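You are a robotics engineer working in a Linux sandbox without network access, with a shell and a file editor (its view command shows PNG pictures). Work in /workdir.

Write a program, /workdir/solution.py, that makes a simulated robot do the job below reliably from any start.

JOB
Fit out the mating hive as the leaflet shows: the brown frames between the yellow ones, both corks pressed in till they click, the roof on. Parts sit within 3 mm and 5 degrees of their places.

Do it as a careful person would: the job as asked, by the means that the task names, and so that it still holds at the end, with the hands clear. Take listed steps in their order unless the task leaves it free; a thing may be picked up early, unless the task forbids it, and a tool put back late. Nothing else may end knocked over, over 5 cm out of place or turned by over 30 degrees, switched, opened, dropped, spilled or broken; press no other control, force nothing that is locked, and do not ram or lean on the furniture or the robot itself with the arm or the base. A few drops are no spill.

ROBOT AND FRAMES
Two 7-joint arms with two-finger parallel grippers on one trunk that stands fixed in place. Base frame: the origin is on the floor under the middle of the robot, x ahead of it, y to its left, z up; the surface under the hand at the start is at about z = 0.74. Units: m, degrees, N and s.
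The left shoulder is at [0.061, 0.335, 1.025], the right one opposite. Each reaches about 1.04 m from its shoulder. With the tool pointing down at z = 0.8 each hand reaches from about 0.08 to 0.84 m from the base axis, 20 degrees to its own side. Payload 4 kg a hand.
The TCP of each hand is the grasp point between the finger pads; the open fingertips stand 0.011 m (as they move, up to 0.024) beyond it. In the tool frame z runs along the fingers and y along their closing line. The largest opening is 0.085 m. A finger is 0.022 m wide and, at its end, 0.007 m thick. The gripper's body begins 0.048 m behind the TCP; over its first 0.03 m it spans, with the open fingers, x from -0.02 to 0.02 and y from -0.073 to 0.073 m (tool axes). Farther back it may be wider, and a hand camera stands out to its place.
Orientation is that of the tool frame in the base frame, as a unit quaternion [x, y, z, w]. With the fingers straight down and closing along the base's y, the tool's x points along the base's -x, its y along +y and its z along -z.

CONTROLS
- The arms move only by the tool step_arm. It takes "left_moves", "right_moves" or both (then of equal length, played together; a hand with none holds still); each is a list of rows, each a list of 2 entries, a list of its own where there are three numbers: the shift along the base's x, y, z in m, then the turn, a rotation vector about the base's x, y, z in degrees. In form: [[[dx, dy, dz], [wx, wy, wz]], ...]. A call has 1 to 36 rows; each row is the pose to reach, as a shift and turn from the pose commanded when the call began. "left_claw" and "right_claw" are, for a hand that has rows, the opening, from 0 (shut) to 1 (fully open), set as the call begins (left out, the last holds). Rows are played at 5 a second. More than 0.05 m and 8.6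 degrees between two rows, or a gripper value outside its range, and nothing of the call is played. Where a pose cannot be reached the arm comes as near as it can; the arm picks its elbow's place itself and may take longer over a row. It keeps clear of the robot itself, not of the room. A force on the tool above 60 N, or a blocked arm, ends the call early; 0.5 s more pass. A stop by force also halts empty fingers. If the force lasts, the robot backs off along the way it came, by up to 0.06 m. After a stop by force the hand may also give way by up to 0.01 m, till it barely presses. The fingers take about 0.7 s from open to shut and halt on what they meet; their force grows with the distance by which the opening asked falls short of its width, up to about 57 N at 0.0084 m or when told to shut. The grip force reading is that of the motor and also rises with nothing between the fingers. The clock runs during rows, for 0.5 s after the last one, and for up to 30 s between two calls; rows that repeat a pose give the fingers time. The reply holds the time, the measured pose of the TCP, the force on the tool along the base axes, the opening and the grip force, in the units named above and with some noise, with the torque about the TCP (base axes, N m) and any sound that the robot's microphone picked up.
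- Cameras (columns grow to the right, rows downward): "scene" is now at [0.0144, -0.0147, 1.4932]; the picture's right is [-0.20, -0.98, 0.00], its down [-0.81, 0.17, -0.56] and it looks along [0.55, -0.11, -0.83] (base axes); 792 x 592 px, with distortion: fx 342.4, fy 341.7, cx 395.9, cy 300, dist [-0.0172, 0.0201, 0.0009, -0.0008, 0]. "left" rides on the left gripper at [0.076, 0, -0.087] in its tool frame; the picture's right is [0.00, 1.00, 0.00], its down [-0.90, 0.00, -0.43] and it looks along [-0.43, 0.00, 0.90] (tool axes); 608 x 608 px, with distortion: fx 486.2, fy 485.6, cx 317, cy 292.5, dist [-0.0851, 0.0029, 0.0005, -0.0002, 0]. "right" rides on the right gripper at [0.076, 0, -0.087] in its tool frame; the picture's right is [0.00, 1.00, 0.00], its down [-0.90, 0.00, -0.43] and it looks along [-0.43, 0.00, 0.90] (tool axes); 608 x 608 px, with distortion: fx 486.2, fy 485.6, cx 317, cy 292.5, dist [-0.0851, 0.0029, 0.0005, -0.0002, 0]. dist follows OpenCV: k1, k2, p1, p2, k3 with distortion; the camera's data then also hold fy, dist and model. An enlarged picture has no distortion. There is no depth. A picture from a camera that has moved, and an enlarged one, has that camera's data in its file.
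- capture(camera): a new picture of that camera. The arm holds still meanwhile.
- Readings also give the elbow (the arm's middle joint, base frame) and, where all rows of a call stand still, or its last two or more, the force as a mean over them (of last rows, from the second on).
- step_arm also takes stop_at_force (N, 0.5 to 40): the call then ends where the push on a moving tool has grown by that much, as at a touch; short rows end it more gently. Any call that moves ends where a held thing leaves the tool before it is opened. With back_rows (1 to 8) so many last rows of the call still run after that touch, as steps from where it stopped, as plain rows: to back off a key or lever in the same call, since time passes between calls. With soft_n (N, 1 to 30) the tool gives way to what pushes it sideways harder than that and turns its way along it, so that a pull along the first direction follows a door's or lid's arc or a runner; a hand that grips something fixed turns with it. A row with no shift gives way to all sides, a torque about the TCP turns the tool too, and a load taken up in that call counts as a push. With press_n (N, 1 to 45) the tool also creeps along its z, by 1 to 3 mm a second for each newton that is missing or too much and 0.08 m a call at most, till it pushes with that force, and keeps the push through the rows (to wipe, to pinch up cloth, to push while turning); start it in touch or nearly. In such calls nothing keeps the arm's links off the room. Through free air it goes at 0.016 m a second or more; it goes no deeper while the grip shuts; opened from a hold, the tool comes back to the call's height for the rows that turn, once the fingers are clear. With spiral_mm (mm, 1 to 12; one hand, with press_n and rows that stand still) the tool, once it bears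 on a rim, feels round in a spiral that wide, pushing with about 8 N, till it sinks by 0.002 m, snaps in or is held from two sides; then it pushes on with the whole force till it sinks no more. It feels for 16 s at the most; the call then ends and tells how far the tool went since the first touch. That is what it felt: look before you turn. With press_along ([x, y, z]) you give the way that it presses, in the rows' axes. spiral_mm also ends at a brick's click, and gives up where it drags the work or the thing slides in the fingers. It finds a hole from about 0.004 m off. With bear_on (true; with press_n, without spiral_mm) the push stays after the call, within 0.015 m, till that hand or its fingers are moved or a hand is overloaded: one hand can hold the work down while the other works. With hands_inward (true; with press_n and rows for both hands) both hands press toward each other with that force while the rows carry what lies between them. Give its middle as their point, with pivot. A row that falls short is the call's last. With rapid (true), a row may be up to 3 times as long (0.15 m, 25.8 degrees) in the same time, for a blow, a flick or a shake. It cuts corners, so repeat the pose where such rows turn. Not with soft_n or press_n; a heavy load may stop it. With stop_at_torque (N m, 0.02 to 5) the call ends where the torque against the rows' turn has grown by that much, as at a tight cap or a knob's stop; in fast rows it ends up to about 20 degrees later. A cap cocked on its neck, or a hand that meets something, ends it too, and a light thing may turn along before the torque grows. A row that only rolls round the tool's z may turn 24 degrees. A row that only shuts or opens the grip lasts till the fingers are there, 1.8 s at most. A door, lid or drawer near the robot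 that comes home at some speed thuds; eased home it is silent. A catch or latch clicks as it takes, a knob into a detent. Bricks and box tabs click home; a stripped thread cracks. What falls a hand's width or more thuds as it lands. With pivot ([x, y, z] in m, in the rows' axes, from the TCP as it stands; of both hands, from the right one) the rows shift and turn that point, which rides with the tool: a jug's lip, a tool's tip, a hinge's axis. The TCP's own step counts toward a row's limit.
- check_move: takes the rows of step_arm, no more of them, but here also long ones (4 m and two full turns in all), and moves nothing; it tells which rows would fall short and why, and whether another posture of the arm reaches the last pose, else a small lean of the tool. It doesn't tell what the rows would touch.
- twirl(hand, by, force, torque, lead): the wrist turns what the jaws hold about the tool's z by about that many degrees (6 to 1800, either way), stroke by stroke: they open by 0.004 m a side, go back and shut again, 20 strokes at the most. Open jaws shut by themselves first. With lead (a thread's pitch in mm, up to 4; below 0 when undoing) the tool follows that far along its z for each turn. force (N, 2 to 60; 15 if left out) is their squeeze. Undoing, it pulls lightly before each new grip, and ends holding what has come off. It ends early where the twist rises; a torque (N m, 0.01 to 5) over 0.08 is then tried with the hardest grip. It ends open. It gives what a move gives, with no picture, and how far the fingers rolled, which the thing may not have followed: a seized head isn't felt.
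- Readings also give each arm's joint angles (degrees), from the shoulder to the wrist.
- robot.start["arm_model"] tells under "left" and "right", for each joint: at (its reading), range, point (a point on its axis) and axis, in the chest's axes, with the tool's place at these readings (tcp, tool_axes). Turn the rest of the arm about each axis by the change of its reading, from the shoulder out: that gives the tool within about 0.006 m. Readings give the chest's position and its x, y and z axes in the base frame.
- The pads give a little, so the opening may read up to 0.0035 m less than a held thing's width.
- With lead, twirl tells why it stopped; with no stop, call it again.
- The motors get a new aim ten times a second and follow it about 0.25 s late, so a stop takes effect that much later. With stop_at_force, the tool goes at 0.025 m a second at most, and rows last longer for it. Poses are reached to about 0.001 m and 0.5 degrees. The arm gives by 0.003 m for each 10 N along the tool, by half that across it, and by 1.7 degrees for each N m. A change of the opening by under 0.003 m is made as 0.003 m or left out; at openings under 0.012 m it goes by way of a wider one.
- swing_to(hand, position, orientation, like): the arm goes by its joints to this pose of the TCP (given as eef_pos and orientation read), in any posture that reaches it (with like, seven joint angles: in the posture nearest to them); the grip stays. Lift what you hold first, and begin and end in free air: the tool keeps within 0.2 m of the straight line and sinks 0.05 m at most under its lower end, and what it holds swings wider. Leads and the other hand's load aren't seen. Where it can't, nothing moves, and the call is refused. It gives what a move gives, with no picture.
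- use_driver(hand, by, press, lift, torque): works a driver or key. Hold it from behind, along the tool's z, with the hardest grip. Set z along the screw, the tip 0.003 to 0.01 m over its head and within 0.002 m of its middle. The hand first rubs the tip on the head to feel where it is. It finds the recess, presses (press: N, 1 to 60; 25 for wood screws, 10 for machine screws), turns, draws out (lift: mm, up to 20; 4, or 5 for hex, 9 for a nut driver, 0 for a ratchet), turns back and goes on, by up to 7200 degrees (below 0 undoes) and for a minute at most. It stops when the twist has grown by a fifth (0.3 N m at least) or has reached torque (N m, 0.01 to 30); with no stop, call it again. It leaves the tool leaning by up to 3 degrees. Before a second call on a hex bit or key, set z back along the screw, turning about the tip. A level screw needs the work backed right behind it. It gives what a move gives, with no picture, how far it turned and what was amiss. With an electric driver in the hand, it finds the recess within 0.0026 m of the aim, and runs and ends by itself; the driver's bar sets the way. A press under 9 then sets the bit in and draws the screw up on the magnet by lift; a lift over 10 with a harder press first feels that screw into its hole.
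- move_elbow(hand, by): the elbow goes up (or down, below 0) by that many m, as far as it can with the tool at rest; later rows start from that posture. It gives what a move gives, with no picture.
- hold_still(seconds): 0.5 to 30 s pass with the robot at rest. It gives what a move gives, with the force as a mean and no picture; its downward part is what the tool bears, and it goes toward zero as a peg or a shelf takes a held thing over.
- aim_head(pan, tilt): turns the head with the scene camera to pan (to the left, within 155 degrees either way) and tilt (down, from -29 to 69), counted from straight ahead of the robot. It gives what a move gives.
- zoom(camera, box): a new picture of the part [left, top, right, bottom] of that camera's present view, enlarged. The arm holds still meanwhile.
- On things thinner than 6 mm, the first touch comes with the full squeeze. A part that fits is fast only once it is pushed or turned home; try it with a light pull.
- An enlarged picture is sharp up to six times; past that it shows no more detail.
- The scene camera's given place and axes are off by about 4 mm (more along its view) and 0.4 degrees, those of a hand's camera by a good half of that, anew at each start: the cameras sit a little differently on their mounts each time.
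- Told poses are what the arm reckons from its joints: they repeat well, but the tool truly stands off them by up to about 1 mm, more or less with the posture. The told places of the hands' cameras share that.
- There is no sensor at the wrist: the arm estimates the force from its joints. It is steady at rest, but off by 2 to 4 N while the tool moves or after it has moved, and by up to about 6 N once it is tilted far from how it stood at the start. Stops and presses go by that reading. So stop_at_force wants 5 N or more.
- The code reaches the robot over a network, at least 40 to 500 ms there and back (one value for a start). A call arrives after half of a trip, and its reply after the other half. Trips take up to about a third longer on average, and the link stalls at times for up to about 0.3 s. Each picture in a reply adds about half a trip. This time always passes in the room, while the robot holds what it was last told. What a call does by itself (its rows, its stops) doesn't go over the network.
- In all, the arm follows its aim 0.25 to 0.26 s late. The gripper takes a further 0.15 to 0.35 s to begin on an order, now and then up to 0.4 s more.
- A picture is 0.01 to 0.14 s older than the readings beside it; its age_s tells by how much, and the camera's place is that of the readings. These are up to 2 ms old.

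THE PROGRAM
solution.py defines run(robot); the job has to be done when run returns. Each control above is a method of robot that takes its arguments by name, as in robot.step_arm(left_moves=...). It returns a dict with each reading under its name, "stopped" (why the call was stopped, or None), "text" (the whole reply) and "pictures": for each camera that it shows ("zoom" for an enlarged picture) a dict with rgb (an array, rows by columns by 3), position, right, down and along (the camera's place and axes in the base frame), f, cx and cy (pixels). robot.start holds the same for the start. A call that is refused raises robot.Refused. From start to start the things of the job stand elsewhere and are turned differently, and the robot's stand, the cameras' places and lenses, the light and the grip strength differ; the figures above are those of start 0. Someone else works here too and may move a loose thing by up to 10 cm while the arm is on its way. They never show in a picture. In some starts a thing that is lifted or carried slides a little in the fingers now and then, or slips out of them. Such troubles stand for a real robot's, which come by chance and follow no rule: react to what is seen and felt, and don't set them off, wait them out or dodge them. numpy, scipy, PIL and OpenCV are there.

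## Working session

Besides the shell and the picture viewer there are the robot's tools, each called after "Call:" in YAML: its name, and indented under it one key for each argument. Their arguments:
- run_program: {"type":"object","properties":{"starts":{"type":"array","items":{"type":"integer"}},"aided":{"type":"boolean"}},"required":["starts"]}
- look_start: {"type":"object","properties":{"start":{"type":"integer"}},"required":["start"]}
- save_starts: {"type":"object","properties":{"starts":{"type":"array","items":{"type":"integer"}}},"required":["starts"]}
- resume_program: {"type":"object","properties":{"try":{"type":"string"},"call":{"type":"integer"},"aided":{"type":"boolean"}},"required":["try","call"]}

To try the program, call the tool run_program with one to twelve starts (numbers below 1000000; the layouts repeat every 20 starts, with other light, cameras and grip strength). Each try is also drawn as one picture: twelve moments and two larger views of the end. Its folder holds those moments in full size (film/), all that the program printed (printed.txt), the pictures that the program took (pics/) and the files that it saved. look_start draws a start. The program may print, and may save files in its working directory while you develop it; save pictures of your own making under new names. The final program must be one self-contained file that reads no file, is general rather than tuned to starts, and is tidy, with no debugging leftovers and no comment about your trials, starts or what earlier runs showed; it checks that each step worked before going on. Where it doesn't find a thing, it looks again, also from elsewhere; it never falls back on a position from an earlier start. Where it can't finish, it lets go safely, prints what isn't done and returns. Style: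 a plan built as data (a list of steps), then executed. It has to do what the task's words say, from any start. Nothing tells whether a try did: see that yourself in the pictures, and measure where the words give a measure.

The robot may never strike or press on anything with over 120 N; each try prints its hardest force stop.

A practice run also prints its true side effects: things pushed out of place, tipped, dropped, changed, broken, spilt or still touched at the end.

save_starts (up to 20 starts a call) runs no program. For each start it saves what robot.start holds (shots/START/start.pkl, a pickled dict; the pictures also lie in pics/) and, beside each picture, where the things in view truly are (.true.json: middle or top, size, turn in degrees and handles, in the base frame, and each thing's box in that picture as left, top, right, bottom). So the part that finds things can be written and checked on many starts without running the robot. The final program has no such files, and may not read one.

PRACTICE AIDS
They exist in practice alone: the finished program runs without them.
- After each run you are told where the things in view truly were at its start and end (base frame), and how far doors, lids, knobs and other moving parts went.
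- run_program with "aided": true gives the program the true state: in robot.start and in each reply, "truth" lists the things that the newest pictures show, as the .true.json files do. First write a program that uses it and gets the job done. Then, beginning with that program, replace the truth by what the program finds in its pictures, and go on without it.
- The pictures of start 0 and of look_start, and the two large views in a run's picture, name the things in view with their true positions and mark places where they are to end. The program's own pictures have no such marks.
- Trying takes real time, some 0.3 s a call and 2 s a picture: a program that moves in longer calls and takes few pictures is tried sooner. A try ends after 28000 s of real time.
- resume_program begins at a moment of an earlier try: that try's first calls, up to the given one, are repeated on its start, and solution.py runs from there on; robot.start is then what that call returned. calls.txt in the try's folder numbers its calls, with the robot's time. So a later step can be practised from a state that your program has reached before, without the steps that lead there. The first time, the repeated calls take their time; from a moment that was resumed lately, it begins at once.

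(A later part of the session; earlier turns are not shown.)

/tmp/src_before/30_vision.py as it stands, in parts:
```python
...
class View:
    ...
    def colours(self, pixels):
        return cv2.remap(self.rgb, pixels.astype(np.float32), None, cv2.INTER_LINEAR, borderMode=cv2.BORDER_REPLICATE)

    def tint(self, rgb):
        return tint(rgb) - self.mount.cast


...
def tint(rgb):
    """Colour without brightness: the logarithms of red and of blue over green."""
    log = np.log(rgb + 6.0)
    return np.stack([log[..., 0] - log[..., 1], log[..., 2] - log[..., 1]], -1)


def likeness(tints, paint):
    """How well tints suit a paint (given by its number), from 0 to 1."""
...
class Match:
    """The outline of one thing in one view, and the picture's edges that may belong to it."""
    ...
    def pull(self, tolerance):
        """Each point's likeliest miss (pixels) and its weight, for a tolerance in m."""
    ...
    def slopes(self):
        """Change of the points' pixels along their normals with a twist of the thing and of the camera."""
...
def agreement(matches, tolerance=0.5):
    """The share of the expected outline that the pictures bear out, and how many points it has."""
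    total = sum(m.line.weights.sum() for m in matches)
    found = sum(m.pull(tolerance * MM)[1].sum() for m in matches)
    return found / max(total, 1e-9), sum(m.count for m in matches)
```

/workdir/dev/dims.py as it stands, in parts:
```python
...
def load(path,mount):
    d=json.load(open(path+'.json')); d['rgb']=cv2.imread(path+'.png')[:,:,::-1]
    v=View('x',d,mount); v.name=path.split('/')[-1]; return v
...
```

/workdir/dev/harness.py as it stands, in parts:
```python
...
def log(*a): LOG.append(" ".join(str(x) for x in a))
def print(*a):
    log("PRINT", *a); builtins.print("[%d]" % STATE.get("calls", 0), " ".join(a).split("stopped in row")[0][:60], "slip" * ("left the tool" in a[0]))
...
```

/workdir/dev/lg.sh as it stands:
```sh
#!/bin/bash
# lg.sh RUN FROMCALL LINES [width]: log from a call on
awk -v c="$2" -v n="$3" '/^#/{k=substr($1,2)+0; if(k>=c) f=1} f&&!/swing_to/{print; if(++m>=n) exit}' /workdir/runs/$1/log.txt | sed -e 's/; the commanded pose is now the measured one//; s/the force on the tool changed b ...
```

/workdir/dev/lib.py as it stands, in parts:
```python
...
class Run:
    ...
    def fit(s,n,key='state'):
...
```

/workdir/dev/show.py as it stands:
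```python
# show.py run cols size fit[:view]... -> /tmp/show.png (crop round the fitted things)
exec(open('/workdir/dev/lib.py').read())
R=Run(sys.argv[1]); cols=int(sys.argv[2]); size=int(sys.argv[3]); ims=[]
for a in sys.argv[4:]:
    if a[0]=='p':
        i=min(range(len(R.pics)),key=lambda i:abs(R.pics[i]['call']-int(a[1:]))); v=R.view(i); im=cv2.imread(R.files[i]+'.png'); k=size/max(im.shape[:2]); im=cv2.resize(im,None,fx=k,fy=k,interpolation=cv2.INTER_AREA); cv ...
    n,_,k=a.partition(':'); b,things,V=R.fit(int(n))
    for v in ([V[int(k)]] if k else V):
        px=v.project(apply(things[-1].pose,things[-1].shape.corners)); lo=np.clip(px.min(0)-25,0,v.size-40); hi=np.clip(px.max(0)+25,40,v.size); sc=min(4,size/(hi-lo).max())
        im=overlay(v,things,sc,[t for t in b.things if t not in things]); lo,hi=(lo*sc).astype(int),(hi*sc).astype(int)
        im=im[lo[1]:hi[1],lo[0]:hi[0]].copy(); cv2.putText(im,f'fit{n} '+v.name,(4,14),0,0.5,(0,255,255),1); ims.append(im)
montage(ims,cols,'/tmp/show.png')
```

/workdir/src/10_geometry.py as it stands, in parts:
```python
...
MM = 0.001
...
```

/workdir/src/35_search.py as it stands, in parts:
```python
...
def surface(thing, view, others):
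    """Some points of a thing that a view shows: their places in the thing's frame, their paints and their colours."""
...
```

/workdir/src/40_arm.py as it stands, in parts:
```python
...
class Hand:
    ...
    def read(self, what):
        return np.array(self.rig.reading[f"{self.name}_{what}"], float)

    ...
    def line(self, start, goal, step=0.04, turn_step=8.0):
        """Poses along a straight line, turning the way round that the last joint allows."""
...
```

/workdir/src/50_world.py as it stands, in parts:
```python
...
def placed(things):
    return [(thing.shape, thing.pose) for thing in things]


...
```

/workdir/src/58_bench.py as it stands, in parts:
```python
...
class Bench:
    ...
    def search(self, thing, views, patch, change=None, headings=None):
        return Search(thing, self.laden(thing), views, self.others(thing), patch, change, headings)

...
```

```bash
cd /workdir && dev/lg.sh 030_start315 468 48 210
```

```text
#470 t976 L n18 d(-233.3,536.6,148.8)  at(280,550,1120) err(-0.2,0.5,-0.5) 0.2deg F(2,-1,0) gap85.1 j(-14,-1,30,94,0,87,25)
#474 t981 R n1 d(0.0,0.0,0.0) claw=0.38 at(280,-550,1120) err(0.3,0.0,1.1) 0.0deg F(-2,0,2) gap32.3
#475 t984 R n11 d(31.0,145.3,-135.3)  at(311,-404,985) err(0.3,0.4,0.9) 0.2deg F(0,0,2) gap32.3 j(-38,2,-11,118,-9,66,-55)
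   fit186 tol1.5 roof 0.72 mv0.6/0.1 e(1.2,-0.6,0.3)/0.2
#478 t994 R n36 d(0.2,-0.4,-123.9) force=8.0 at(310,-405,861) err(-0.1,0.5,0.7) 0.3deg F(-2,1,2) gap32.3 j(-36,16,-10,131,-9,38,-53)
#479 t995 R n1 d(0.0,-0.1,-1.6) force=8.0 at(311,-405,860) err(0.5,0.1,0.8) 0.2deg F(-0,0,2) gap32.3
   fit187 tol1.5 roof 0.42 mv2.2/3.6 e(0.4,61.5,0.3)/0.6
   fit188 tol4 roof 0.42 mv2.2/3.6 e(0.4,61.5,0.3)/0.6
#482 t1001 R n18 d(1.7,4.4,-24.7) force=8.0 at(312,-401,835) err(-0.2,-0.7,0.5) 0.3deg F(-2,1,2) gap32.3
#483 t1002 R n1 d(0.0,0.0,0.0) claw=0.0 at(312,-401,835) err(-0.2,-0.4,0.5) 0.2deg F(-1,2,3) gap16.0
#484 t1005 R n7 d(0.0,0.0,40.0)  at(313,-401,875) err(0.4,0.4,0.7) 0.3deg F(0,0,-1) gap16.0
===== roof cpu 102
  > put roof right cost 0.0 (0, 0, 76) tilt 10 strain 0.0 crowd 0.0 drop 0 swivel 0
#485 t1008 R n15 d(192.4,332.7,129.0)  at(504,-68,1004) err(-0.3,0.7,0.2) 0.4deg F(-1,1,-1) gap16.0 j(9,29,-26,80,5,67,-129)
   fit190 tol1.5 roof 0.37 mv1.7/0.2 e(6.4,63.0,0.2)/0.6 inhand(-1.4,-0.1,1.0,0.2,0.0,-0.1)
   fit191 tol4 roof 0.37 mv1.8/0.2 e(6.4,63.1,0.2)/0.6 inhand(-1.4,-0.1,1.0,0.2,0.0,-0.1)
   fit192 tol4 roof 0.37 mv4.3/0.2 e(6.4,63.1,0.2)/0.6 inhand(-1.5,-0.1,1.0,0.2,0.0,-0.1)
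   fit193 tol4 roof 0.37 mv5.4/7.0 e(6.4,62.6,0.2)/0.6 inhand(-1.0,-0.1,0.9,0.2,0.0,-0.1)
   fit194 tol4 roof 0.37 mv2.7/7.0 e(6.4,63.1,0.2)/0.6 inhand(-1.5,-0.1,1.0,0.2,0.0,-0.1)
   fit195 tol4 roof 0.37 mv6.5/0.2 e(6.4,63.1,0.2)/0.6 inhand(-1.4,-0.1,1.0,0.2,0.0,-0.1)
   fit196 tol4 roof 0.37 mv3.7/0.2 e(6.4,63.1,0.2)/0.6 inhand(-1.5,-0.1,1.0,0.2,0.0,-0.1)
   fit197 tol4 roof 0.38 mv5.4/14.0 e(6.0,58.4,0.2)/0.6 inhand(3.2,-0.2,0.2,0.2,0.0,-0.1)
   fit198 tol4 roof 0.31 mv6.5/13.8 e(6.6,65.0,0.2)/0.6 inhand(-3.2,-0.1,1.4,0.2,-0.2,-0.0)
   fit199 tol1.5 hive 0.71 mv0.5/0.1 e(0.3,0.3,0.0)/0.1 | crown board 0.79 mv0.6/0.2 e(-0.1,-0.4,0.1)/-0.1
   fit200 tol0.8 hive 0.71 mv0.7/0.0 e(1.0,0.5,0.1)/0.1 | crown board 0.80 mv0.6/0.1 e(0.5,-0.3,0.1)/-0.2 | roof 0.38 mv1.7/0.0 e(6.1,60.1,0.2)/0.6 inhand(1.5,-0.1,0.5,0.2,0.0,-0.1)
#489 t1017 R n19 d(0.7,2.1,-30.4) force=8.0 at(506,-67,982) err(0.3,-0.7,8.6) 0.4deg F(-2,0,-0) gap16.0 STOP row 17 (right hand): force; the commanded pose now lies on the row's line, as far along as the tool g
#490 t1019 R n6 d(0.0,0.0,22.4)  at(506,-66,1005) err(0.4,0.6,0.7) 0.0deg F(-1,0,-1) gap16.0
   fit201 tol1.5 roof 0.38 mv1.8/0.4 e(6.6,61.6,0.8)/0.3 inhand(-0.0,-0.0,0.8,-0.1,-0.3,-0.2)
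   fit202 tol4 roof 0.38 mv1.8/0.4 e(6.6,61.6,0.8)/0.3 inhand(-0.0,-0.0,0.8,-0.1,-0.3,-0.2)
   fit203 tol4 roof 0.38 mv5.0/0.4 e(6.6,61.7,0.8)/0.3 inhand(-0.0,-0.0,0.8,-0.1,-0.3,-0.2)
   fit204 tol4 roof 0.38 mv6.0/7.3 e(6.6,61.7,0.8)/0.3 inhand(-0.0,-0.0,0.8,-0.1,-0.3,-0.2)
   fit205 tol4 roof 0.38 mv2.5/6.7 e(6.6,61.7,0.8)/0.3 inhand(-0.0,-0.0,0.8,-0.1,-0.3,-0.2)
   fit206 tol4 roof 0.38 mv6.8/0.4 e(6.6,61.7,0.8)/0.3 inhand(-0.0,-0.0,0.8,-0.1,-0.3,-0.2)
   fit207 tol4 roof 0.38 mv3.3/0.4 e(6.6,61.6,0.8)/0.3 inhand(-0.0,-0.0,0.8,-0.1,-0.3,-0.2)
   fit208 tol4 roof 0.34 mv7.0/14.0 e(6.2,58.1,1.0)/0.3 inhand(3.3,0.0,0.1,-0.1,0.1,-0.2)
   fit209 tol4 roof 0.37 mv7.0/13.7 e(6.8,63.3,0.8)/0.3 inhand(-1.6,-0.0,1.1,-0.1,-0.3,-0.2)
   fit210 tol1.5 hive 0.71 mv0.6/0.0 e(0.3,0.3,0.0)/0.1 | crown board 0.79 mv0.6/0.0 e(-0.1,-0.4,0.0)/-0.2
   fit211 tol0.8 hive 0.71 mv0.5/0.0 e(0.8,0.3,0.1)/0.1 | crown board 0.80 mv0.5/0.1 e(0.3,-0.5,0.2)/-0.2 | roof 0.38 mv0.0/0.0 e(6.6,61.7,0.8)/0.3 inhand(-0.0,0.0,0.9,-0.1,-0.3,-0.2)
#494 t1027 R n18 d(-0.6,-1.2,-31.0) force=8.0 at(505,-68,982) err(0.1,0.2,8.3) 0.4deg F(0,0,0) gap16.0 STOP row 16 (right hand): force; the commanded pose now lies on the row's line, as far along as the tool go
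#495 t1029 R n6 d(0.0,0.0,22.7)  at(505,-67,1004) err(-0.4,0.5,-0.2) 0.6deg F(0,1,-2) gap16.0
   fit212 tol1.5 roof 0.37 mv1.2/0.3 e(7.4,62.3,0.5)/-0.2 inhand(-1.0,-0.2,0.8,-0.1,-0.5,-0.1)
   fit213 tol4 roof 0.37 mv1.2/0.3 e(7.4,62.2,0.5)/-0.2 inhand(-1.0,-0.2,0.8,-0.1,-0.5,-0.1)
   fit214 tol4 roof 0.37 mv5.2/0.3 e(7.4,62.2,0.5)/-0.2 inhand(-1.0,-0.2,0.8,-0.1,-0.5,-0.1)
   fit215 tol4 roof 0.37 mv5.3/7.2 e(7.4,62.2,0.5)/-0.2 inhand(-1.0,-0.2,0.8,-0.1,-0.5,-0.1)
   fit216 tol4 roof 0.37 mv3.1/6.8 e(7.4,62.2,0.5)/-0.2 inhand(-1.0,-0.2,0.8,-0.1,-0.5,-0.1)
   fit217 tol4 roof 0.37 mv6.2/0.3 e(7.4,62.2,0.5)/-0.2 inhand(-1.0,-0.2,0.8,-0.1,-0.5,-0.1)
   fit218 tol4 roof 0.37 mv3.8/0.3 e(7.4,62.2,0.5)/-0.2 inhand(-1.0,-0.2,0.8,-0.1,-0.5,-0.1)
   fit219 tol4 roof 0.28 mv5.6/12.9 e(6.8,57.0,0.8)/-0.1 inhand(3.3,-0.2,-0.3,-0.1,0.8,-0.2)
```

```bash
cd /workdir && export OMP_NUM_THREADS=1 OPENBLAS_NUM_THREADS=1 && python3 dev/show.py 030_start315 3 420 186 187 190 2>&1 | tail -3; grep -n "search189" runs/030_start315*/log.txt | cut -c1-200
```

```text
(no output)
```

View /tmp/show.png

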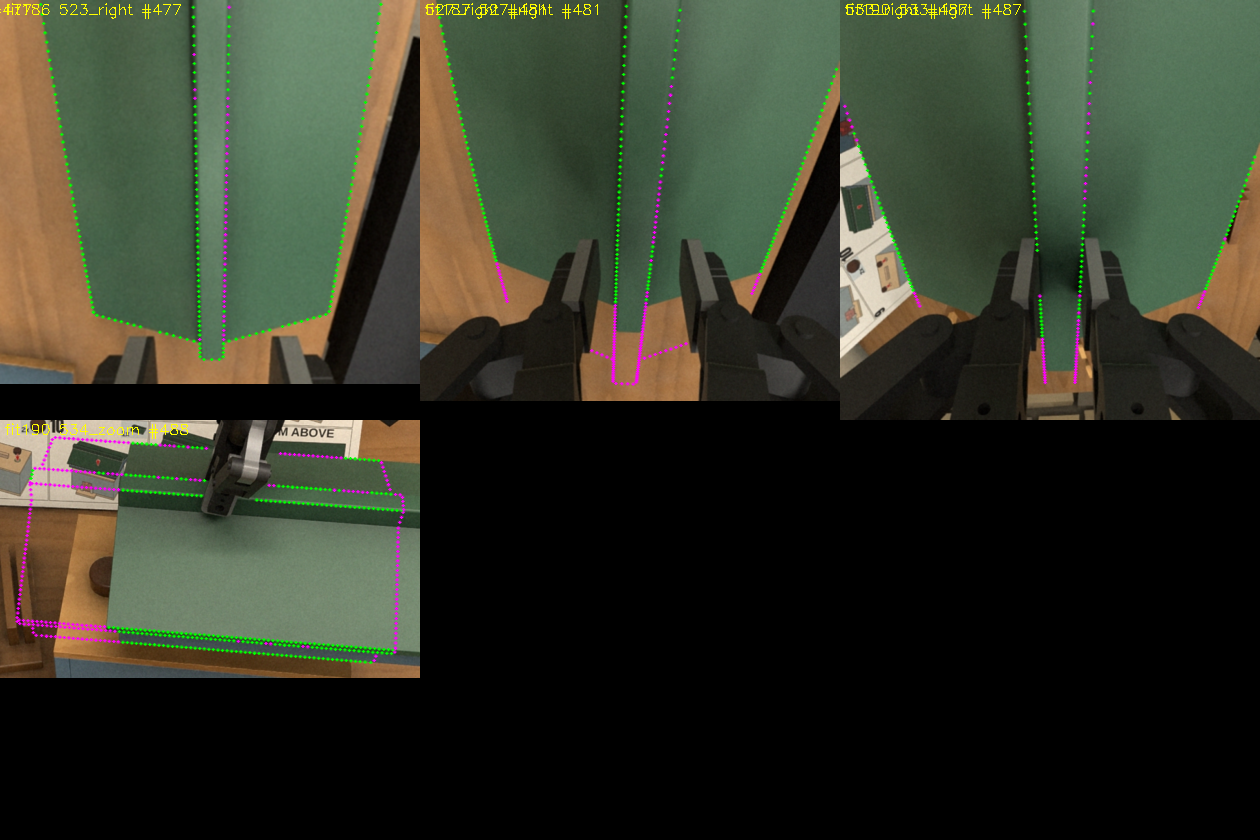

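```bash
cd /workdir && sed -n 150,292p src/30_vision.py
```

```text
    depth, body, paint, normal = np.minimum(depth[:2], 99.0), body[:2], paint[:2], normal[:2]
    flush = 0.3 * MM + 1.3 * gap * reach * ~sharp[edge]
    adjoins = (body >= 0) & (np.abs(((rays[:2] * depth[..., None] - local) * normal).sum(2)) < flush)
    visible = open_to_view & np.any(adjoins & (body == 0), axis=0) & np.all(adjoins | (depth > local[:, 2]), axis=0)
    step = ~np.all(adjoins, axis=0)
    fold = (normal[0] * normal[1]).sum(1) < 0.9
    painted = paint[0] != paint[1]
    ok = visible & (step | fold | painted)
    weights = np.where(painted, 1.0, 0.6)

    bisector = first[edge] + second[edge]
    outward = across * np.sign((across * bisector).sum(1))[:, None]
    outward = np.where(np.all(facing[:, edge], axis=0)[:, None], unit(bisector), outward)
    inset = outward - bisector / (1 + (first * second).sum(1)[edge, None])
    points = points + inset * (shape.rounded * sharp)[edge, None]
    return Outline(points[ok], tangents[ok], paint.T[ok], weights[ok], edge[ok])


class Match:
    """The outline of one thing in one view, and the picture's edges that may belong to it."""
    CHOICES = 4

    def __init__(self, thing, view, others, reach):
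        self.thing, self.view = thing, view
        camera, focal = view.pose, view.focal[0]
        line = outline(thing.shape, thing.pose, camera, list(others) + view.blockers, 7 / focal, 1.5 / focal,
                       keep=lambda local: view.inside(view.pixels(local), 4))
        self.line = line
        self.count = len(line.points)
        if self.count == 0:
            return
        local = apply(inverse(camera) @ thing.pose, line.points)
        self.scale = focal / local[:, 2]
        self.start = view.pixels(local)
        along = unit(view.project(apply(thing.pose, line.points + line.tangents * 0.2 * MM)) - self.start)
        self.normal = np.stack([along[:, 1], -along[:, 0]], 1)
        width = int(np.clip(reach * np.median(self.scale), 4, 40)) + 3
        steps = np.arange(-width, width + 1.0)
        profile = self.start[:, None] + steps[:, None] * self.normal[:, None]
        strips = [view.colours(profile + k * along[:, None]) for k in (-3, -1.5, 0, 1.5, 3)]
        colour = np.mean(strips, axis=0)
        light = colour[:, 1:-1].mean(2) + 15
        slope = np.linalg.norm(colour[:, 2:] - colour[:, :-2], axis=2)
        crosswise = np.linalg.norm(strips[3] + strips[4] - strips[0] - strips[1], axis=2)[:, 1:-1] / 4.5
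        left, mid, right = slope[:, 1:-3], slope[:, 2:-2], slope[:, 3:-1]
        strength = np.maximum(mid - crosswise[:, 2:-2], 0) / light[:, 2:-2]
        quality = strength ** 2 / (strength ** 2 + 0.09 ** 2) * (1 + 0.25 * np.minimum(strength, 1)) / 1.25
        tints = view.tint(colour)
        for side, seen in ((0, tints[:, :-6]), (1, tints[:, 6:])):
            quality = quality * (0.25 + 0.75 * likeness(seen, line.paints[:, side, None]))
        quality[(mid < left) | (mid <= right)] = 0
        peak = steps[3:-3] + 0.5 * (right - left) / np.maximum(2 * mid - left - right, 1e-6)
        best = np.argsort(-quality, axis=1)[:, :self.CHOICES]
        self.quality = np.take_along_axis(quality, best, 1)
        self.offsets = np.where(self.quality > 0, np.take_along_axis(peak, best, 1), 0.0)

    def misses(self):
        """From each point as it now projects to each of its candidate edges, in pixels."""
        now = self.view.project(apply(self.thing.pose, self.line.points))
        return self.offsets - ((now - self.start) * self.normal).sum(1)[:, None]

    def pull(self, tolerance):
        """Each point's likeliest miss (pixels) and its weight, for a tolerance in m."""
        misses = self.misses()
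        spread = np.hypot(tolerance * self.scale, 0.7)
        belief = self.quality * np.exp(-0.5 * (misses / spread[:, None]) ** 2)
        best = belief.argmax(1)[:, None]
        weight = np.take_along_axis(belief, best, 1)[:, 0] * self.line.weights
        return np.take_along_axis(misses, best, 1)[:, 0], weight, spread

    def slopes(self):
        """Change of the points' pixels along their normals with a twist of the thing and of the camera."""
        to_camera = inverse(self.view.pose) @ self.thing.pose
        local = apply(to_camera, self.line.points)
        here = self.view.pixels(local)
        grad = np.stack([((self.view.pixels(local + 1e-5 * e) - here) * self.normal).sum(1) for e in np.eye(3)], 1) / 1e-5
        own = grad @ to_camera[:3, :3]
        return np.hstack([own, np.cross(self.line.points, own)]), -np.hstack([grad, np.cross(local, grad)])


class Unknown:
    """A pose to be estimated: an attribute of some object, with what is believed about it beforehand.

    The spreads (three in mm, three in degrees) hold in the given frame, which rides with the pose.
    """

    def __init__(self, owner, attribute, spread, frame=None, expected=None):
        self.owner, self.attribute = owner, attribute
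        self.expected = self.value.copy() if expected is None else expected
        carry = np.eye(6) if frame is None else adjoint(inverse(frame))
        self.root = carry / np.r_[np.array(spread[:3]) * MM, np.radians(spread[3:])][:, None]

    @property
    def value(self):
        return getattr(self.owner, self.attribute)

    def move(self, six):
        setattr(self.owner, self.attribute, self.value @ untwist(six))


def adjust(matches, unknowns, tolerance, rounds=4):
    """Move the unknown poses so that the outlines fall on the edges found (robust least squares)."""
    column = {(id(u.owner), u.attribute): 6 * i for i, u in enumerate(unknowns)}
    size = 6 * len(unknowns)
    for _ in range(rounds):
        normal, right = np.zeros((size, size)), np.zeros(size)
        for i, u in enumerate(unknowns):
            block = slice(6 * i, 6 * i + 6)
            normal[block, block] = u.root.T @ u.root
            right[block] = -normal[block, block] @ twist(inverse(u.expected) @ u.value)
        for match in matches:
            miss, weight, spread = match.pull(tolerance)
            of_thing, of_camera = match.slopes()
            rows = np.zeros((match.count, size))
            slopes = {(id(match.view), "nudge"): of_camera, (id(match.view.mount), "error"): of_camera}
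            for bearer in match.thing.stack:
                slopes[id(bearer), "offset"] = of_thing @ adjoint(inverse(match.thing.pose) @ bearer.pose)
            for key, slope in slopes.items():
                if key in column:
                    rows[:, column[key]:column[key] + 6] = slope
            weight = weight / (4 * spread ** 2)
            normal += rows.T @ (rows * weight[:, None])
            right += rows.T @ (miss * weight)
        change = np.linalg.solve(normal, right)
        for i, u in enumerate(unknowns):
            u.move(change[6 * i:6 * i + 6])


def fit(things, views, unknowns, others=(), tolerances=(2.0, 1.0, 0.5, 0.3)):
    """Fit things to views with ever smaller tolerances (mm).  Gives the last matches."""
    for tolerance in tolerances:
        matches = [Match(thing, view, [(o.shape, o.pose) for o in list(things) + list(others) if o is not thing],
                         3 * tolerance * MM) for thing in things for view in views]
        matches = [m for m in matches if m.count]
        adjust(matches, unknowns, tolerance * MM)
    return matches


def agreement(matches, tolerance=0.5):
    """The share of the expected outline that the pictures bear out, and how many points it has."""
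    total = sum(m.line.weights.sum() for m in matches)
    found = sum(m.pull(tolerance * MM)[1].sum() for m in matches)
    return found / max(total, 1e-9), sum(m.count for m in matches)
```

```bash
cd /workdir && ls runs | tr '\n' ' ' | cut -c1-2500; df -h /workdir | tail -1
```

```text
002_start1 003_start1 004_start1 005_start1 006_start0 006_start16 006_start6 007_start1 007_start10 007_start13 007_start14 007_start17 007_start19 007_start3 007_start5 007_start7 008_start1 009_start0 009_start1 009_start3 010_start0 010_start2 010_start4 010_start5 010_start6 010_start7 010_start8 010_start9 011_start0 011_start14 011_start2 011_start6 012_start10 012_start19 012_start4 012_start5 012_start7 012_start8 013_start1 013_start11 013_start12 013_start3 014_start13 014_start15 015_start0 015_start3 015_start6 016_start0 016_start3 016_start6 017_start3 018_start3 019_start0 019_start3 019_start6 020_start109 020_start113 020_start114 020_start115 020_start116 020_start117 020_start118 020_start119 021_start116 022_start100 022_start102 022_start104 022_start107 022_start110 022_start111 023_start111 024_start201 024_start205 025_start122 025_start123 025_start126 025_start128 025_start132 025_start135 026_start123 027_start123 028_start123 029_start300 029_start301 029_start302 029_start303 029_start304 029_start305 029_start306 029_start307 029_start308 029_start309 030_start304 030_start307 030_start310 030_start311 030_start312 030_start313 030_start314 030_start315 030_start316 030_start317 030_start318 030_start319 
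/dev/vda        252G  8.6G   73G  11% /
```

```bash
cd /workdir && export OMP_NUM_THREADS=1 OPENBLAS_NUM_THREADS=1 && cat > dev/t_axes.py <<'EOF'
exec(open('/workdir/dev/lib.py').read())
import re
out=[]
for name in sys.argv[2:]:
    R=Run(name); L=open(R.dir+'/log.txt').read().split('\n'); call=0; ctx=''
    for l in L:
        if l.startswith('#'): call=int(l[1:].split()[0])
        if l.startswith('  >'): ctx=l.split()[1]
        m=re.match(r'   fit(\d+) tol(\S+) (.*)',l)
        if not m or float(m[2])>4 or call<45: continue
        n=int(m[1]); b,things,V=R.fit(n)
        for t,s in zip(things,m[3].split(' | ')):
            e=re.search(r' e\(([^)]*)\)',s); sc=float(re.search(r' (\d\.\d\d) mv',s)[1])
            if sc<0.25: continue
            err=np.linalg.norm([float(x) for x in e[1].split(',')]) if e else -1
            ms=[Match(t,v,placed([o for o in b.things if o is not t]),0.9*MM) for v in V]; ms=[x for x in ms if x.count]
            if not ms: continue
            sl=np.vstack([x.slopes()[0][:,:3]/x.scale[:,None] for x in ms]); w=np.concatenate([x.line.weights for x in ms]); f=np.concatenate([x.pull(1*MM)[1] for x in ms])
            out.append(dict(run=name,n=n,call=call,ctx=ctx,name=t.name,held=t.held,carried=t.carrier is not None,score=sc,err=err,sl=sl.astype(np.float32),w=w.astype(np.float32),f=f.astype(np.float32),nv=len(V)))
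pickle.dump(out,open(f'/tmp/axes{sys.argv[1]}.pkl','wb')); print(len(out))
EOF
A=$(ls runs | grep -E '^029'); B=$(ls runs | grep -E '^030')
(time python3 dev/t_axes.py 0 $A) 2>&1 | tail -5 &
(time python3 dev/t_axes.py 1 $B) 2>&1 | tail -5; wait
```

```text
2345

real	1m46.675s
user	1m40.496s
sys	0m1.348s
3301

real	2m29.597s
user	2m22.104s
sys	0m1.587s
```

```bash
cd /workdir && export OMP_NUM_THREADS=1 OPENBLAS_NUM_THREADS=1 && cat > /tmp/a.py <<'EOF'
import pickle, numpy as np, collections
D=pickle.load(open('/tmp/axes0.pkl','rb'))+pickle.load(open('/tmp/axes1.pkl','rb'))
for d in D:
    s2=d['sl']**2; E=d['w']@s2; F=d['f']@s2; o=d['f'].sum()/d['w'].sum()
    k=2.0
    r=((F+k*o)/(E+k))/o; d['r']=r.min(); d['ax']=r.argmin(); d['E']=E[r.argmin()]; d['o']=o; d['abs']=r.min()*o
kinds=collections.defaultdict(list)
for d in D: kinds[(d['name'].replace('first ','').replace('second ',''),d['held'])].append(d)
for k,v in sorted(kinds.items()):
    g=[d for d in v if 0<=d['err']<3.5 and d['score']>0.33]; b=[d for d in v if d['err']>6 and d['score']>0.30]
    print('%-14s %d good n%4d score p1 %.2f p5 %.2f p50 %.2f  r min %.2f p1 %.2f p5 %.2f p50 %.2f'%(k[0],k[1],len(g),*np.percentile([d['score'] for d in g],[1,5,50]),*np.percentile([d['r'] for d in g],[0,1,5,50])), ' bad n',len(b), 'r',np.round(np.percentile([d['r'] for d in b],[0,50,100]),2) if b else '')
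seen=set()
for d in D:
    if d['err']>6 and d['score']>0.33 and (d['run'],d['name'],d['call']//15) not in seen:
        seen.add((d['run'],d['name'],d['call']//15)); print(d['run'][-3:],d['n'],d['call'],d['ctx'],d['name'],d['held'],d['score'],'err %.0f r %.2f ax %d E %.0f'%(d['err'],d['r'],d['ax'],d['E']))
EOF
python3 /tmp/a.py | cut -c1-170 | head -90
```

```text
brown frame    0 good n 143 score p1 0.70 p5 0.72 p50 0.84  r min 0.81 p1 0.88 p5 0.94 p50 0.99  bad n 5 r [0.27 0.59 0.61]
brown frame    1 good n 180 score p1 0.64 p5 0.71 p50 0.77  r min 0.66 p1 0.85 p5 0.90 p50 0.97  bad n 0 r 
cork           0 good n 239 score p1 0.50 p5 0.55 p50 0.67  r min 0.85 p1 0.86 p5 0.87 p50 0.95  bad n 0 r 
cork           1 good n 229 score p1 0.50 p5 0.52 p50 0.61  r min 0.84 p1 0.87 p5 0.88 p50 0.95  bad n 0 r 
crown board    0 good n 519 score p1 0.63 p5 0.71 p50 0.76  r min 0.60 p1 0.65 p5 0.78 p50 0.97  bad n 0 r 
crown board    1 good n 116 score p1 0.62 p5 0.68 p50 0.78  r min 0.88 p1 0.89 p5 0.94 p50 0.98  bad n 0 r 
entrance gate  0 good n  71 score p1 0.37 p5 0.41 p50 0.50  r min 0.80 p1 0.80 p5 0.83 p50 0.90  bad n 0 r 
entrance gate  1 good n 380 score p1 0.41 p5 0.45 p50 0.53  r min 0.76 p1 0.86 p5 0.89 p50 0.95  bad n 0 r 
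feeder         0 good n 318 score p1 0.36 p5 0.38 p50 0.46  r min 0.75 p1 0.80 p5 0.85 p50 0.91  bad n 0 r 
feeder         1 good n 214 score p1 0.40 p5 0.41 p50 0.50  r min 0.82 p1 0.86 p5 0.87 p50 0.93  bad n 0 r 
float          0 good n  87 score p1 0.34 p5 0.36 p50 0.54  r min 0.84 p1 0.85 p5 0.87 p50 0.96  bad n 0 r 
float          1 good n 102 score p1 0.54 p5 0.54 p50 0.62  r min 0.89 p1 0.89 p5 0.90 p50 0.95  bad n 0 r 
frame holder   0 good n 293 score p1 0.44 p5 0.48 p50 0.56  r min 0.65 p1 0.69 p5 0.74 p50 0.90  bad n 15 r [0.31 0.5  0.88]
gate rest      0 good n   7 score p1 0.57 p5 0.58 p50 0.59  r min 0.66 p1 0.67 p5 0.70 p50 0.80  bad n 0 r 
hive           0 good n1612 score p1 0.56 p5 0.64 p50 0.71  r min 0.68 p1 0.84 p5 0.89 p50 0.97  bad n 46 r [0.88 0.94 0.99]Traceback (most recent call last):
  File "/tmp/a.py", line 11, in <module>
    print('%-14s %d good n%4d score p1 %.2f p5 %.2f p50 %.2f  r min %.2f p1 %.2f p5 %.2f p50 %.2f'%(k[0],k[1],len(g),*np.percentile([d['score'] for d in g],[1,5,50]),*np.percentile([d['r'] for d in g],[0,1,5,50])), ' bad n',len(b), 'r',np.round(np.percentile([d['r'] for d in b],[0,50,100]),2) if b else '')
                                                                                                                      ~~~~~~~~~~~~~^^^^^^^^^^^^^^^^^^^^^^^^^^^^^^^^^^
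    return _quantile_unchecked(
        a, q, axis, out, overwrite_input, method, keepdims, weights)
    return _ureduce(a,
                    func=_quantile_ureduce_func,
    ...<5 lines>...
                    overwrite_input=overwrite_input,
                    method=method)
    r = func(a, **kwargs)
    result = _quantile(arr,
                       quantiles=q,
    ...<2 lines>...
                       out=out,
                       weights=wgt)
    slices_having_nans = np.isnan(arr[-1, ...])
                                  ~~~^^^^^^^^^
IndexError: index -1 is out of bounds for axis 0 with size 0
```

```bash
cd /workdir && export OMP_NUM_THREADS=1 OPENBLAS_NUM_THREADS=1 && sed -i "s/^    print('%-14s/    if g: print('%-14s/" /tmp/a.py && python3 /tmp/a.py 2>&1 | cut -c1-170 | sed -n 16,80p
```

```text
queen grid     0 good n  88 score p1 0.64 p5 0.65 p50 0.75  r min 0.63 p1 0.63 p5 0.73 p50 0.92  bad n 11 r [0.34 0.48 0.75]
queen grid     1 good n  99 score p1 0.50 p5 0.59 p50 0.66  r min 0.73 p1 0.76 p5 0.77 p50 0.91  bad n 0 r 
roof           0 good n  77 score p1 0.36 p5 0.53 p50 0.65  r min 0.88 p1 0.89 p5 0.91 p50 0.97  bad n 3 r [0.35 0.35 0.68]
roof           1 good n 112 score p1 0.57 p5 0.59 p50 0.66  r min 0.66 p1 0.88 p5 0.92 p50 0.96  bad n 245 r [0.04 0.12 0.16]
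yellow frame   0 good n 155 score p1 0.49 p5 0.54 p50 0.70  r min 0.84 p1 0.85 p5 0.88 p50 0.97  bad n 0 r 
yellow frame   1 good n 242 score p1 0.39 p5 0.50 p50 0.58  r min 0.87 p1 0.89 p5 0.91 p50 0.96  bad n 0 r 
301 151 417 take roof False 0.35 err 92 r 0.68 ax 0 E 1
303 183 414 put hive False 0.56 err 31 r 0.98 ax 1 E 257
303 189 422 put hive False 0.56 err 32 r 0.95 ax 1 E 175
303 194 438 put hive False 0.51 err 32 r 0.88 ax 0 E 37
304 193 485 put hive False 0.56 err 33 r 0.98 ax 1 E 240
304 203 499 put hive False 0.54 err 32 r 0.94 ax 1 E 156
304 211 518 put hive False 0.57 err 33 r 0.95 ax 1 E 176
307 39 110 take frame holder False 0.41 err 30 r 0.55 ax 0 E 87
307 45 126 take frame holder False 0.4 err 27 r 0.40 ax 0 E 93
307 48 129 take queen grid False 0.35 err 227 r 0.43 ax 1 E 9
307 51 142 take frame holder False 0.4 err 29 r 0.41 ax 0 E 84
307 51 142 take queen grid False 0.35 err 227 r 0.49 ax 1 E 6
307 57 158 take frame holder False 0.4 err 30 r 0.33 ax 0 E 98
307 63 174 slide frame holder False 0.57 err 30 r 0.79 ax 0 E 62
307 65 186 slide frame holder False 0.51 err 30 r 0.47 ax 0 E 237
307 69 195 take queen grid False 0.34 err 7 r 0.75 ax 2 E 1
307 110 289 take leaflet False 0.82 err 27 r 0.90 ax 0 E 54
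307 129 336 take first brown frame False 0.68 err 106 r 0.27 ax 1 E 6
307 130 343 take leaflet False 0.82 err 27 r 0.91 ax 0 E 53
307 135 354 take first brown frame False 0.72 err 103 r 0.61 ax 1 E 7
307 137 370 take first brown frame False 0.73 err 102 r 0.59 ax 1 E 8
307 109 274 put leaflet False 0.79 err 27 r 0.91 ax 0 E 66
315 187 479 take roof False 0.42 err 62 r 0.35 ax 0 E 4
315 190 485 put roof True 0.37 err 63 r 0.16 ax 0 E 85
315 212 495 put roof True 0.37 err 63 r 0.16 ax 0 E 85
315 256 513 put roof True 0.37 err 62 r 0.11 ax 0 E 86
315 289 528 put roof True 0.38 err 62 r 0.12 ax 0 E 84
315 322 544 put roof True 0.4 err 61 r 0.05 ax 0 E 85
315 355 559 put roof True 0.4 err 61 r 0.04 ax 0 E 85
315 377 570 put roof True 0.39 err 63 r 0.15 ax 0 E 85
315 421 588 put roof True 0.39 err 63 r 0.13 ax 0 E 86
315 454 603 put roof True 0.39 err 63 r 0.11 ax 0 E 87
315 482 655 put hive False 0.55 err 33 r 0.93 ax 1 E 147
315 493 678 put hive False 0.57 err 32 r 0.99 ax 1 E 249
315 506 718 put hive False 0.53 err 32 r 0.91 ax 2 E 39
315 511 722 put hive False 0.52 err 32 r 0.91 ax 2 E 39
```

```bash
cd /workdir && dev/lg.sh 029_start301 410 12 190; echo; dev/lg.sh 030_start315 606 40 190 | grep -v "roof 0.[0-3]"; grep -n "def in_hand" -B3 -A8 src/55_route.py
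```

```text
#412 t785 R n1 d(0.0,0.0,0.0) claw=0.38 at(280,-550,1120) err(0.0,0.0,0.0) 0.0deg F(0,1,1) gap32.0
#413 t789 R n15 d(96.6,214.2,-134.8)  at(376,-335,985) err(-0.0,0.8,0.2) 0.2deg F(1,-1,-1) gap32.0 j(5,5,6,113,-1,62,80)
   fit149 tol1.5 roof 0.62 mv0.6/0.0 e(-0.6,1.1,0.4)/-0.5
#416 t798 R n36 d(0.0,0.4,-123.7) force=8.0 at(376,-335,861) err(-0.2,0.2,-0.3) 0.1deg F(1,0,0) gap32.0 j(3,18,5,126,-3,36,82)
#417 t799 R n1 d(0.0,-0.0,-1.4) force=8.0 at(376,-335,860) err(-0.3,0.2,0.2) 0.2deg F(2,0,-0) gap32.0
   fit150 tol1.5 roof 0.01 mv1.1/0.1 e(10.3,91.3,0.5)/0.6
   fit151 tol4 roof 0.35 mv8.8/0.8 e(20.0,89.3,0.4)/-0.3
   search152 on_table roof 0.51 (364,-426,781) yaw -103 up(-0.00,0.00,1.00) e(-0.9,-0.0,0.4)/-0.2 1.2s
   fit153 tol1.5 roof 0.52 mv0.6/0.0 e(-0.6,0.5,0.5)/-0.2
PRINT roof: it lies elsewhere than was thought
#420 t803 R n4 d(0.0,0.0,53.0)  at(376,-335,913) err(0.1,0.3,-0.1) 0.3deg F(1,1,-0) gap32.0
===== roof cpu 63

#607 t1233 R n18 d(-2.0,0.2,-24.4) force=8.0 at(505,-64,968) err(0.0,0.2,18.2) 0.2deg F(-1,-1,1) gap16.0 STOP row 11 (right hand): force; the commanded pose now lies on the row's line, as fa
#608 t1234 R n3 d(0.0,0.0,6.3)  at(506,-64,974) err(0.2,-0.1,-0.0) 0.3deg F(-1,1,-2) gap16.0
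PRINT roof: it does not go in
#609 t1235 R n1 d(0.0,0.0,12.3)  at(505,-64,986) err(-0.0,0.0,-0.1) 0.2deg F(-1,0,-2) gap16.0
===== roof cpu 154
  > set_aside
#610 t1239 R n14 d(-226.5,204.8,-107.3)  at(279,141,879) err(0.1,0.2,0.5) 1.3deg F(-1,-1,1) gap16.0 j(50,41,-26,84,21,60,-126)
#611 t1242 R n21 d(-0.0,-0.0,-50.1) force=8.0 at(278,142,858) err(-0.9,0.9,28.6) 1.0deg F(-1,-1,0) gap16.0 STOP row 13 (right hand): force; the commanded pose now lies on the row's line, as 
#612 t1244 R n1 d(0.0,0.0,0.0) claw=0.38 at(279,141,857) err(1.0,-0.8,-0.1) 1.0deg F(-1,-1,1) gap32.3
#613 t1245 R n3 d(-0.2,0.3,25.0)  at(279,141,883) err(0.8,-0.7,0.5) 0.8deg F(0,-0,2) gap32.3
#614 t1248 R n9 d(0.0,0.0,80.0)  at(279,141,963) err(0.5,-0.8,0.2) 0.6deg F(-0,0,0) gap32.3
#615 t1251 R n12 d(235.5,-190.0,87.2)  at(515,-49,1049) err(1.0,-0.9,-0.5) 0.7deg F(-1,0,2) gap32.3 j(4,30,-47,77,25,72,-19)
#616 t1253 R n1 d(0.0,0.0,0.0) claw=1.0 at(514,-49,1050) err(0.3,-0.5,-0.1) 0.4deg F(-1,0,1) gap85.1
   fit465 tol1.5 hive 0.17 mv0.8/0.1 e(0.7,0.5,0.1)/0.0
   fit466 tol4 hive 0.17 mv0.8/0.1 e(0.7,0.4,0.1)/0.0
   search467 on_table hive 0.76 (493,-67,802) yaw -98 up(-0.00,0.00,1.00) e(3.8,-3.7,-0.4)/-1.7 1.1s
   fit468 tol1.5 hive 0.17 mv4.8/1.5 e(1.0,0.1,0.0)/-0.1
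PRINT roof: the hive is not where it was
===== roof cpu 156
#620 t1260 R n16 d(-234.0,-501.6,70.3)  at(280,-551,1120) err(-0.4,-0.8,0.0) 0.2deg F(-1,-0,3) gap85.1 j(-58,0,-12,93,-0,87,25)
#623 t1267 R n17 d(252.6,507.8,-13.0)  at(533,-42,1107) err(0.3,0.6,-0.2) 0.3deg F(-1,-0,2) gap85.1 j(7,31,-46,64,25,82,-17)
   search469 on_table hive 0.45 (523,-67,801) yaw 82 up(-0.00,-0.00,1.00) e(34.1,-4.4,-0.5)/-1.6 2.4s
   search469 on_table hive 0.45 (523,-67,801) yaw 82 up(-0.00,-0.00,1.00) e(34.1,-4.4,-0.5)/-1.6 2.3s
#626 t1276 R n11 d(-13.3,-2.4,-77.1)  at(519,-45,1030) err(-0.1,0.3,0.3) 0.2deg F(-1,0,4) gap85.1
   search470 on_table hive 0.49 (523,-67,801) yaw 82 up(-0.00,-0.00,1.00) e(34.2,-4.5,-0.7)/-1.7 3.4s
===== roof cpu 164
#629 t1285 R n17 d(-239.3,-505.2,90.2)  at(279,-550,1120) err(-1.0,-0.4,-0.2) 0.3deg F(-1,1,2) gap85.1 j(-85,1,-40,93,0,87,25)
   change 2780 marks (368,95,764) (407,-438,740)
#634 t1295 L n15 d(125.3,-483.0,-13.7)  at(406,67,1107) err(0.4,0.1,-0.2) 0.1deg F(0,-3,1) gap85.1 j(23,9,-17,88,3,72,-2)
   fit471 tol1.5 hive 0.23 mv1.9/1.9 e(32.6,-3.6,-0.2)/0.3
   fit472 tol4 hive 0.23 mv1.9/1.9 e(32.6,-3.6,-0.2)/0.3
   fit473 tol1.5 frame holder 0.46 mv1.0/0.1 e(0.5,-0.8,-0.0)/0.4
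   fit474 tol4 frame holder 0.46 mv1.0/0.1 e(0.5,-0.8,-0.0)/0.4
   fit475 tol1.5 gate rest 0.00 mv0.6/0.3
   fit476 tol4 gate rest 0.00 mv0.6/0.3
   search477 anyhow roof 0.64 (329,91,842) yaw -45 up(0.54,0.00,0.84) e(0.5,-1.0,0.3)/0.1 40.9s
   search477 anyhow roof 0.64 (329,91,842) yaw -45 up(0.54,0.00,0.84) e(0.5,-1.0,0.2)/0.1 36.7s
49-        return hold.width + (LETTING_GO if self.snug else hold.play + 0.55 * abs(self.swivel))
50-
51-    @property
52:    def in_hand(self):
53-        """The part's pose in the tool's frame once the fingers have shut."""
54-        return inverse(self.grasp.askew(np.clip(self.swivel, -8, 8)) @ self.grasp.tool)
55-
56-    def spans(self, gap):
57-        """Whether shut fingers that stand so far apart have the part between them."""
58-        hold = self.grasp.hold
59-        return not hold.squeeze or -min(2.5, hold.squeeze / 2) < gap / MM - hold.width < 2.5 + min(abs(self.swivel), 12) / 2
60-
```

```bash
cd /workdir && export OMP_NUM_THREADS=1 OPENBLAS_NUM_THREADS=1 && python3 dev/show.py 030_start315 3 420 465 471 2>&1 | tail -3; cat > /tmp/b.py <<'EOF'
exec(open('/workdir/dev/lib.py').read())
R=Run('030_start315')
for n in (465,471):
    b,things,V=R.fit(n); t=things[0]; rest=[o for o in b.things if o is not t]
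    for v in V:
        m=Match(t,v,placed(rest),1*MM); _,paints,colours=surface(t,v,rest)
        print(n,v.name,m.count,agreement([m],1.0) if m.count else '',{int(p):(int((paints==p).sum()),round(float(np.mean(likeness(v.tint(colours[paints==p]),p))),2)) for p in np.unique(paints)})
    print([o.name for o in rest])
EOF
python3 /tmp/b.py 2>&1 | cut -c1-300; grep -n "PAINT" src/20_models.py src/30_vision.py | head; sed -n 1,45p src/20_models.py | cut -c1-160
```

```text
465 668_right #618 0  {3: (2, 0.01)}
465 669_zoom #619 306 (np.float64(0.3189896884152411), 306) {1: (15, 1.0), 2: (107, 0.3), 3: (341, 0.77)}
['leaflet', 'roof', 'frame holder', 'crown board', 'feeder', 'float', 'entrance gate', 'gate rest', 'first cork', 'second cork', 'queen grid', 'first brown frame', 'second brown frame', 'first yellow frame', 'second yellow frame']
471 684_zoom #633 187 (np.float64(0.32377341498005735), 187) {2: (37, 0.46), 3: (439, 0.7)}
471 687_left #636 28 (np.float64(0.42047753880367683), 28) {3: (7, 0.71)}
['leaflet', 'roof', 'frame holder', 'crown board', 'feeder', 'float', 'entrance gate', 'gate rest', 'first cork', 'second cork', 'queen grid', 'first brown frame', 'second brown frame', 'first yellow frame', 'second yellow frame']
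src/20_models.py:8:PAINT_TABLE = {
src/20_models.py:21:PAINTS = list(PAINT_TABLE)
src/20_models.py:22:PAINT_TINTS = np.array([row[:2] for row in PAINT_TABLE.values()])
src/20_models.py:23:PAINT_SPREAD = np.array([row[2] for row in PAINT_TABLE.values()])
src/30_vision.py:66:    dull, vivid = PAINT_TINTS[paint, 0], PAINT_TINTS[paint, 1]
src/30_vision.py:70:    return np.exp(-0.5 * (miss * miss).sum(-1) / PAINT_SPREAD[paint] ** 2)
src/30_vision.py:106:            depth[where], body[where], paint[where] = first[hit], number, PAINTS.index(solid.paint)


# ---------------------------------------------------------------------------------------------
# The things (sizes in mm; origin at the middle of the underside, z up as the thing is fitted)
# ---------------------------------------------------------------------------------------------

# Each paint's tint when dull and when vivid, and how far a picture may stray from that.
PAINT_TABLE = {
    "any": ((0.0, 0.0), (0.1, 0.1), 99.0),
    "metal": ((0.0, 0.0), (0.1, 0.1), 99.0),
    "wood": ((0.18, -0.22), (0.5, -0.78), 0.17),
    "blue": ((0.05, -0.15), (-0.25, 0.22), 0.15),
    "green": ((-0.22, -0.5), (-0.45, -0.95), 0.18),
    "moss": ((-0.04, -0.15), (-0.3, -0.36), 0.12),
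    "red": ((0.65, -0.1), (1.3, -0.45), 0.22),
    "yellow": ((0.2, -0.95), (0.4, -1.45), 0.18),
    "brown": ((0.2, -0.12), (0.6, -0.55), 0.18),
    "paper": ((0.02, -0.02), (0.15, -0.2), 0.12),
}
TABLE_TINT = np.array([0.35, -0.42])
PAINTS = list(PAINT_TABLE)
PAINT_TINTS = np.array([row[:2] for row in PAINT_TABLE.values()])
PAINT_SPREAD = np.array([row[2] for row in PAINT_TABLE.values()])

BOTH = (-1, 1)
HIVE_NOTCHES = (-84, -48, -12, 24)
HOLDER_NOTCHES = (-90, -40, 10, 60)
GRID_IN_HOLDER = shift(103 * MM, 0, 12 * MM) @ turn("y", -1.3)


def castellation(notches, first, last):
    """The teeth between the notches in which frames hang, along both long sides."""
    starts, ends = [first] + [x + 11 for x in notches], [x - 11 for x in notches] + [last]
    return [prism("y", (k * 60, k * 66), [(a, 112), (b, 112), (b, 120), (b - 2 * (b != last), 124),
                                          (a + 2 * (a != first), 124), (a, 120)], "wood")
            for k in BOTH for a, b in zip(starts, ends)]


def hive_shape():
    """The entrance is in the wall toward -y, the feeder's end is toward +x."""
    solids = [box((-114.5, 114.5), (-72, 72), (0, 12), "wood", 0.3), box((-80, 20), (-104, -72), (0, 12), "wood", 1.0),
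              box((-49, -11), (-72.2, -72), (12, 21.7), "any")]
    for k in BOTH:
        post = [(-30 + k * x, z) for x, z in ((25.8, 12), (33, 12), (33, 47.6), (27.8, 47.6), (25.8, 43.5))]
        solids += [box((k * 102.6, k * 114.5), (-72, 72), (12, 124), "blue", 0.5),
```

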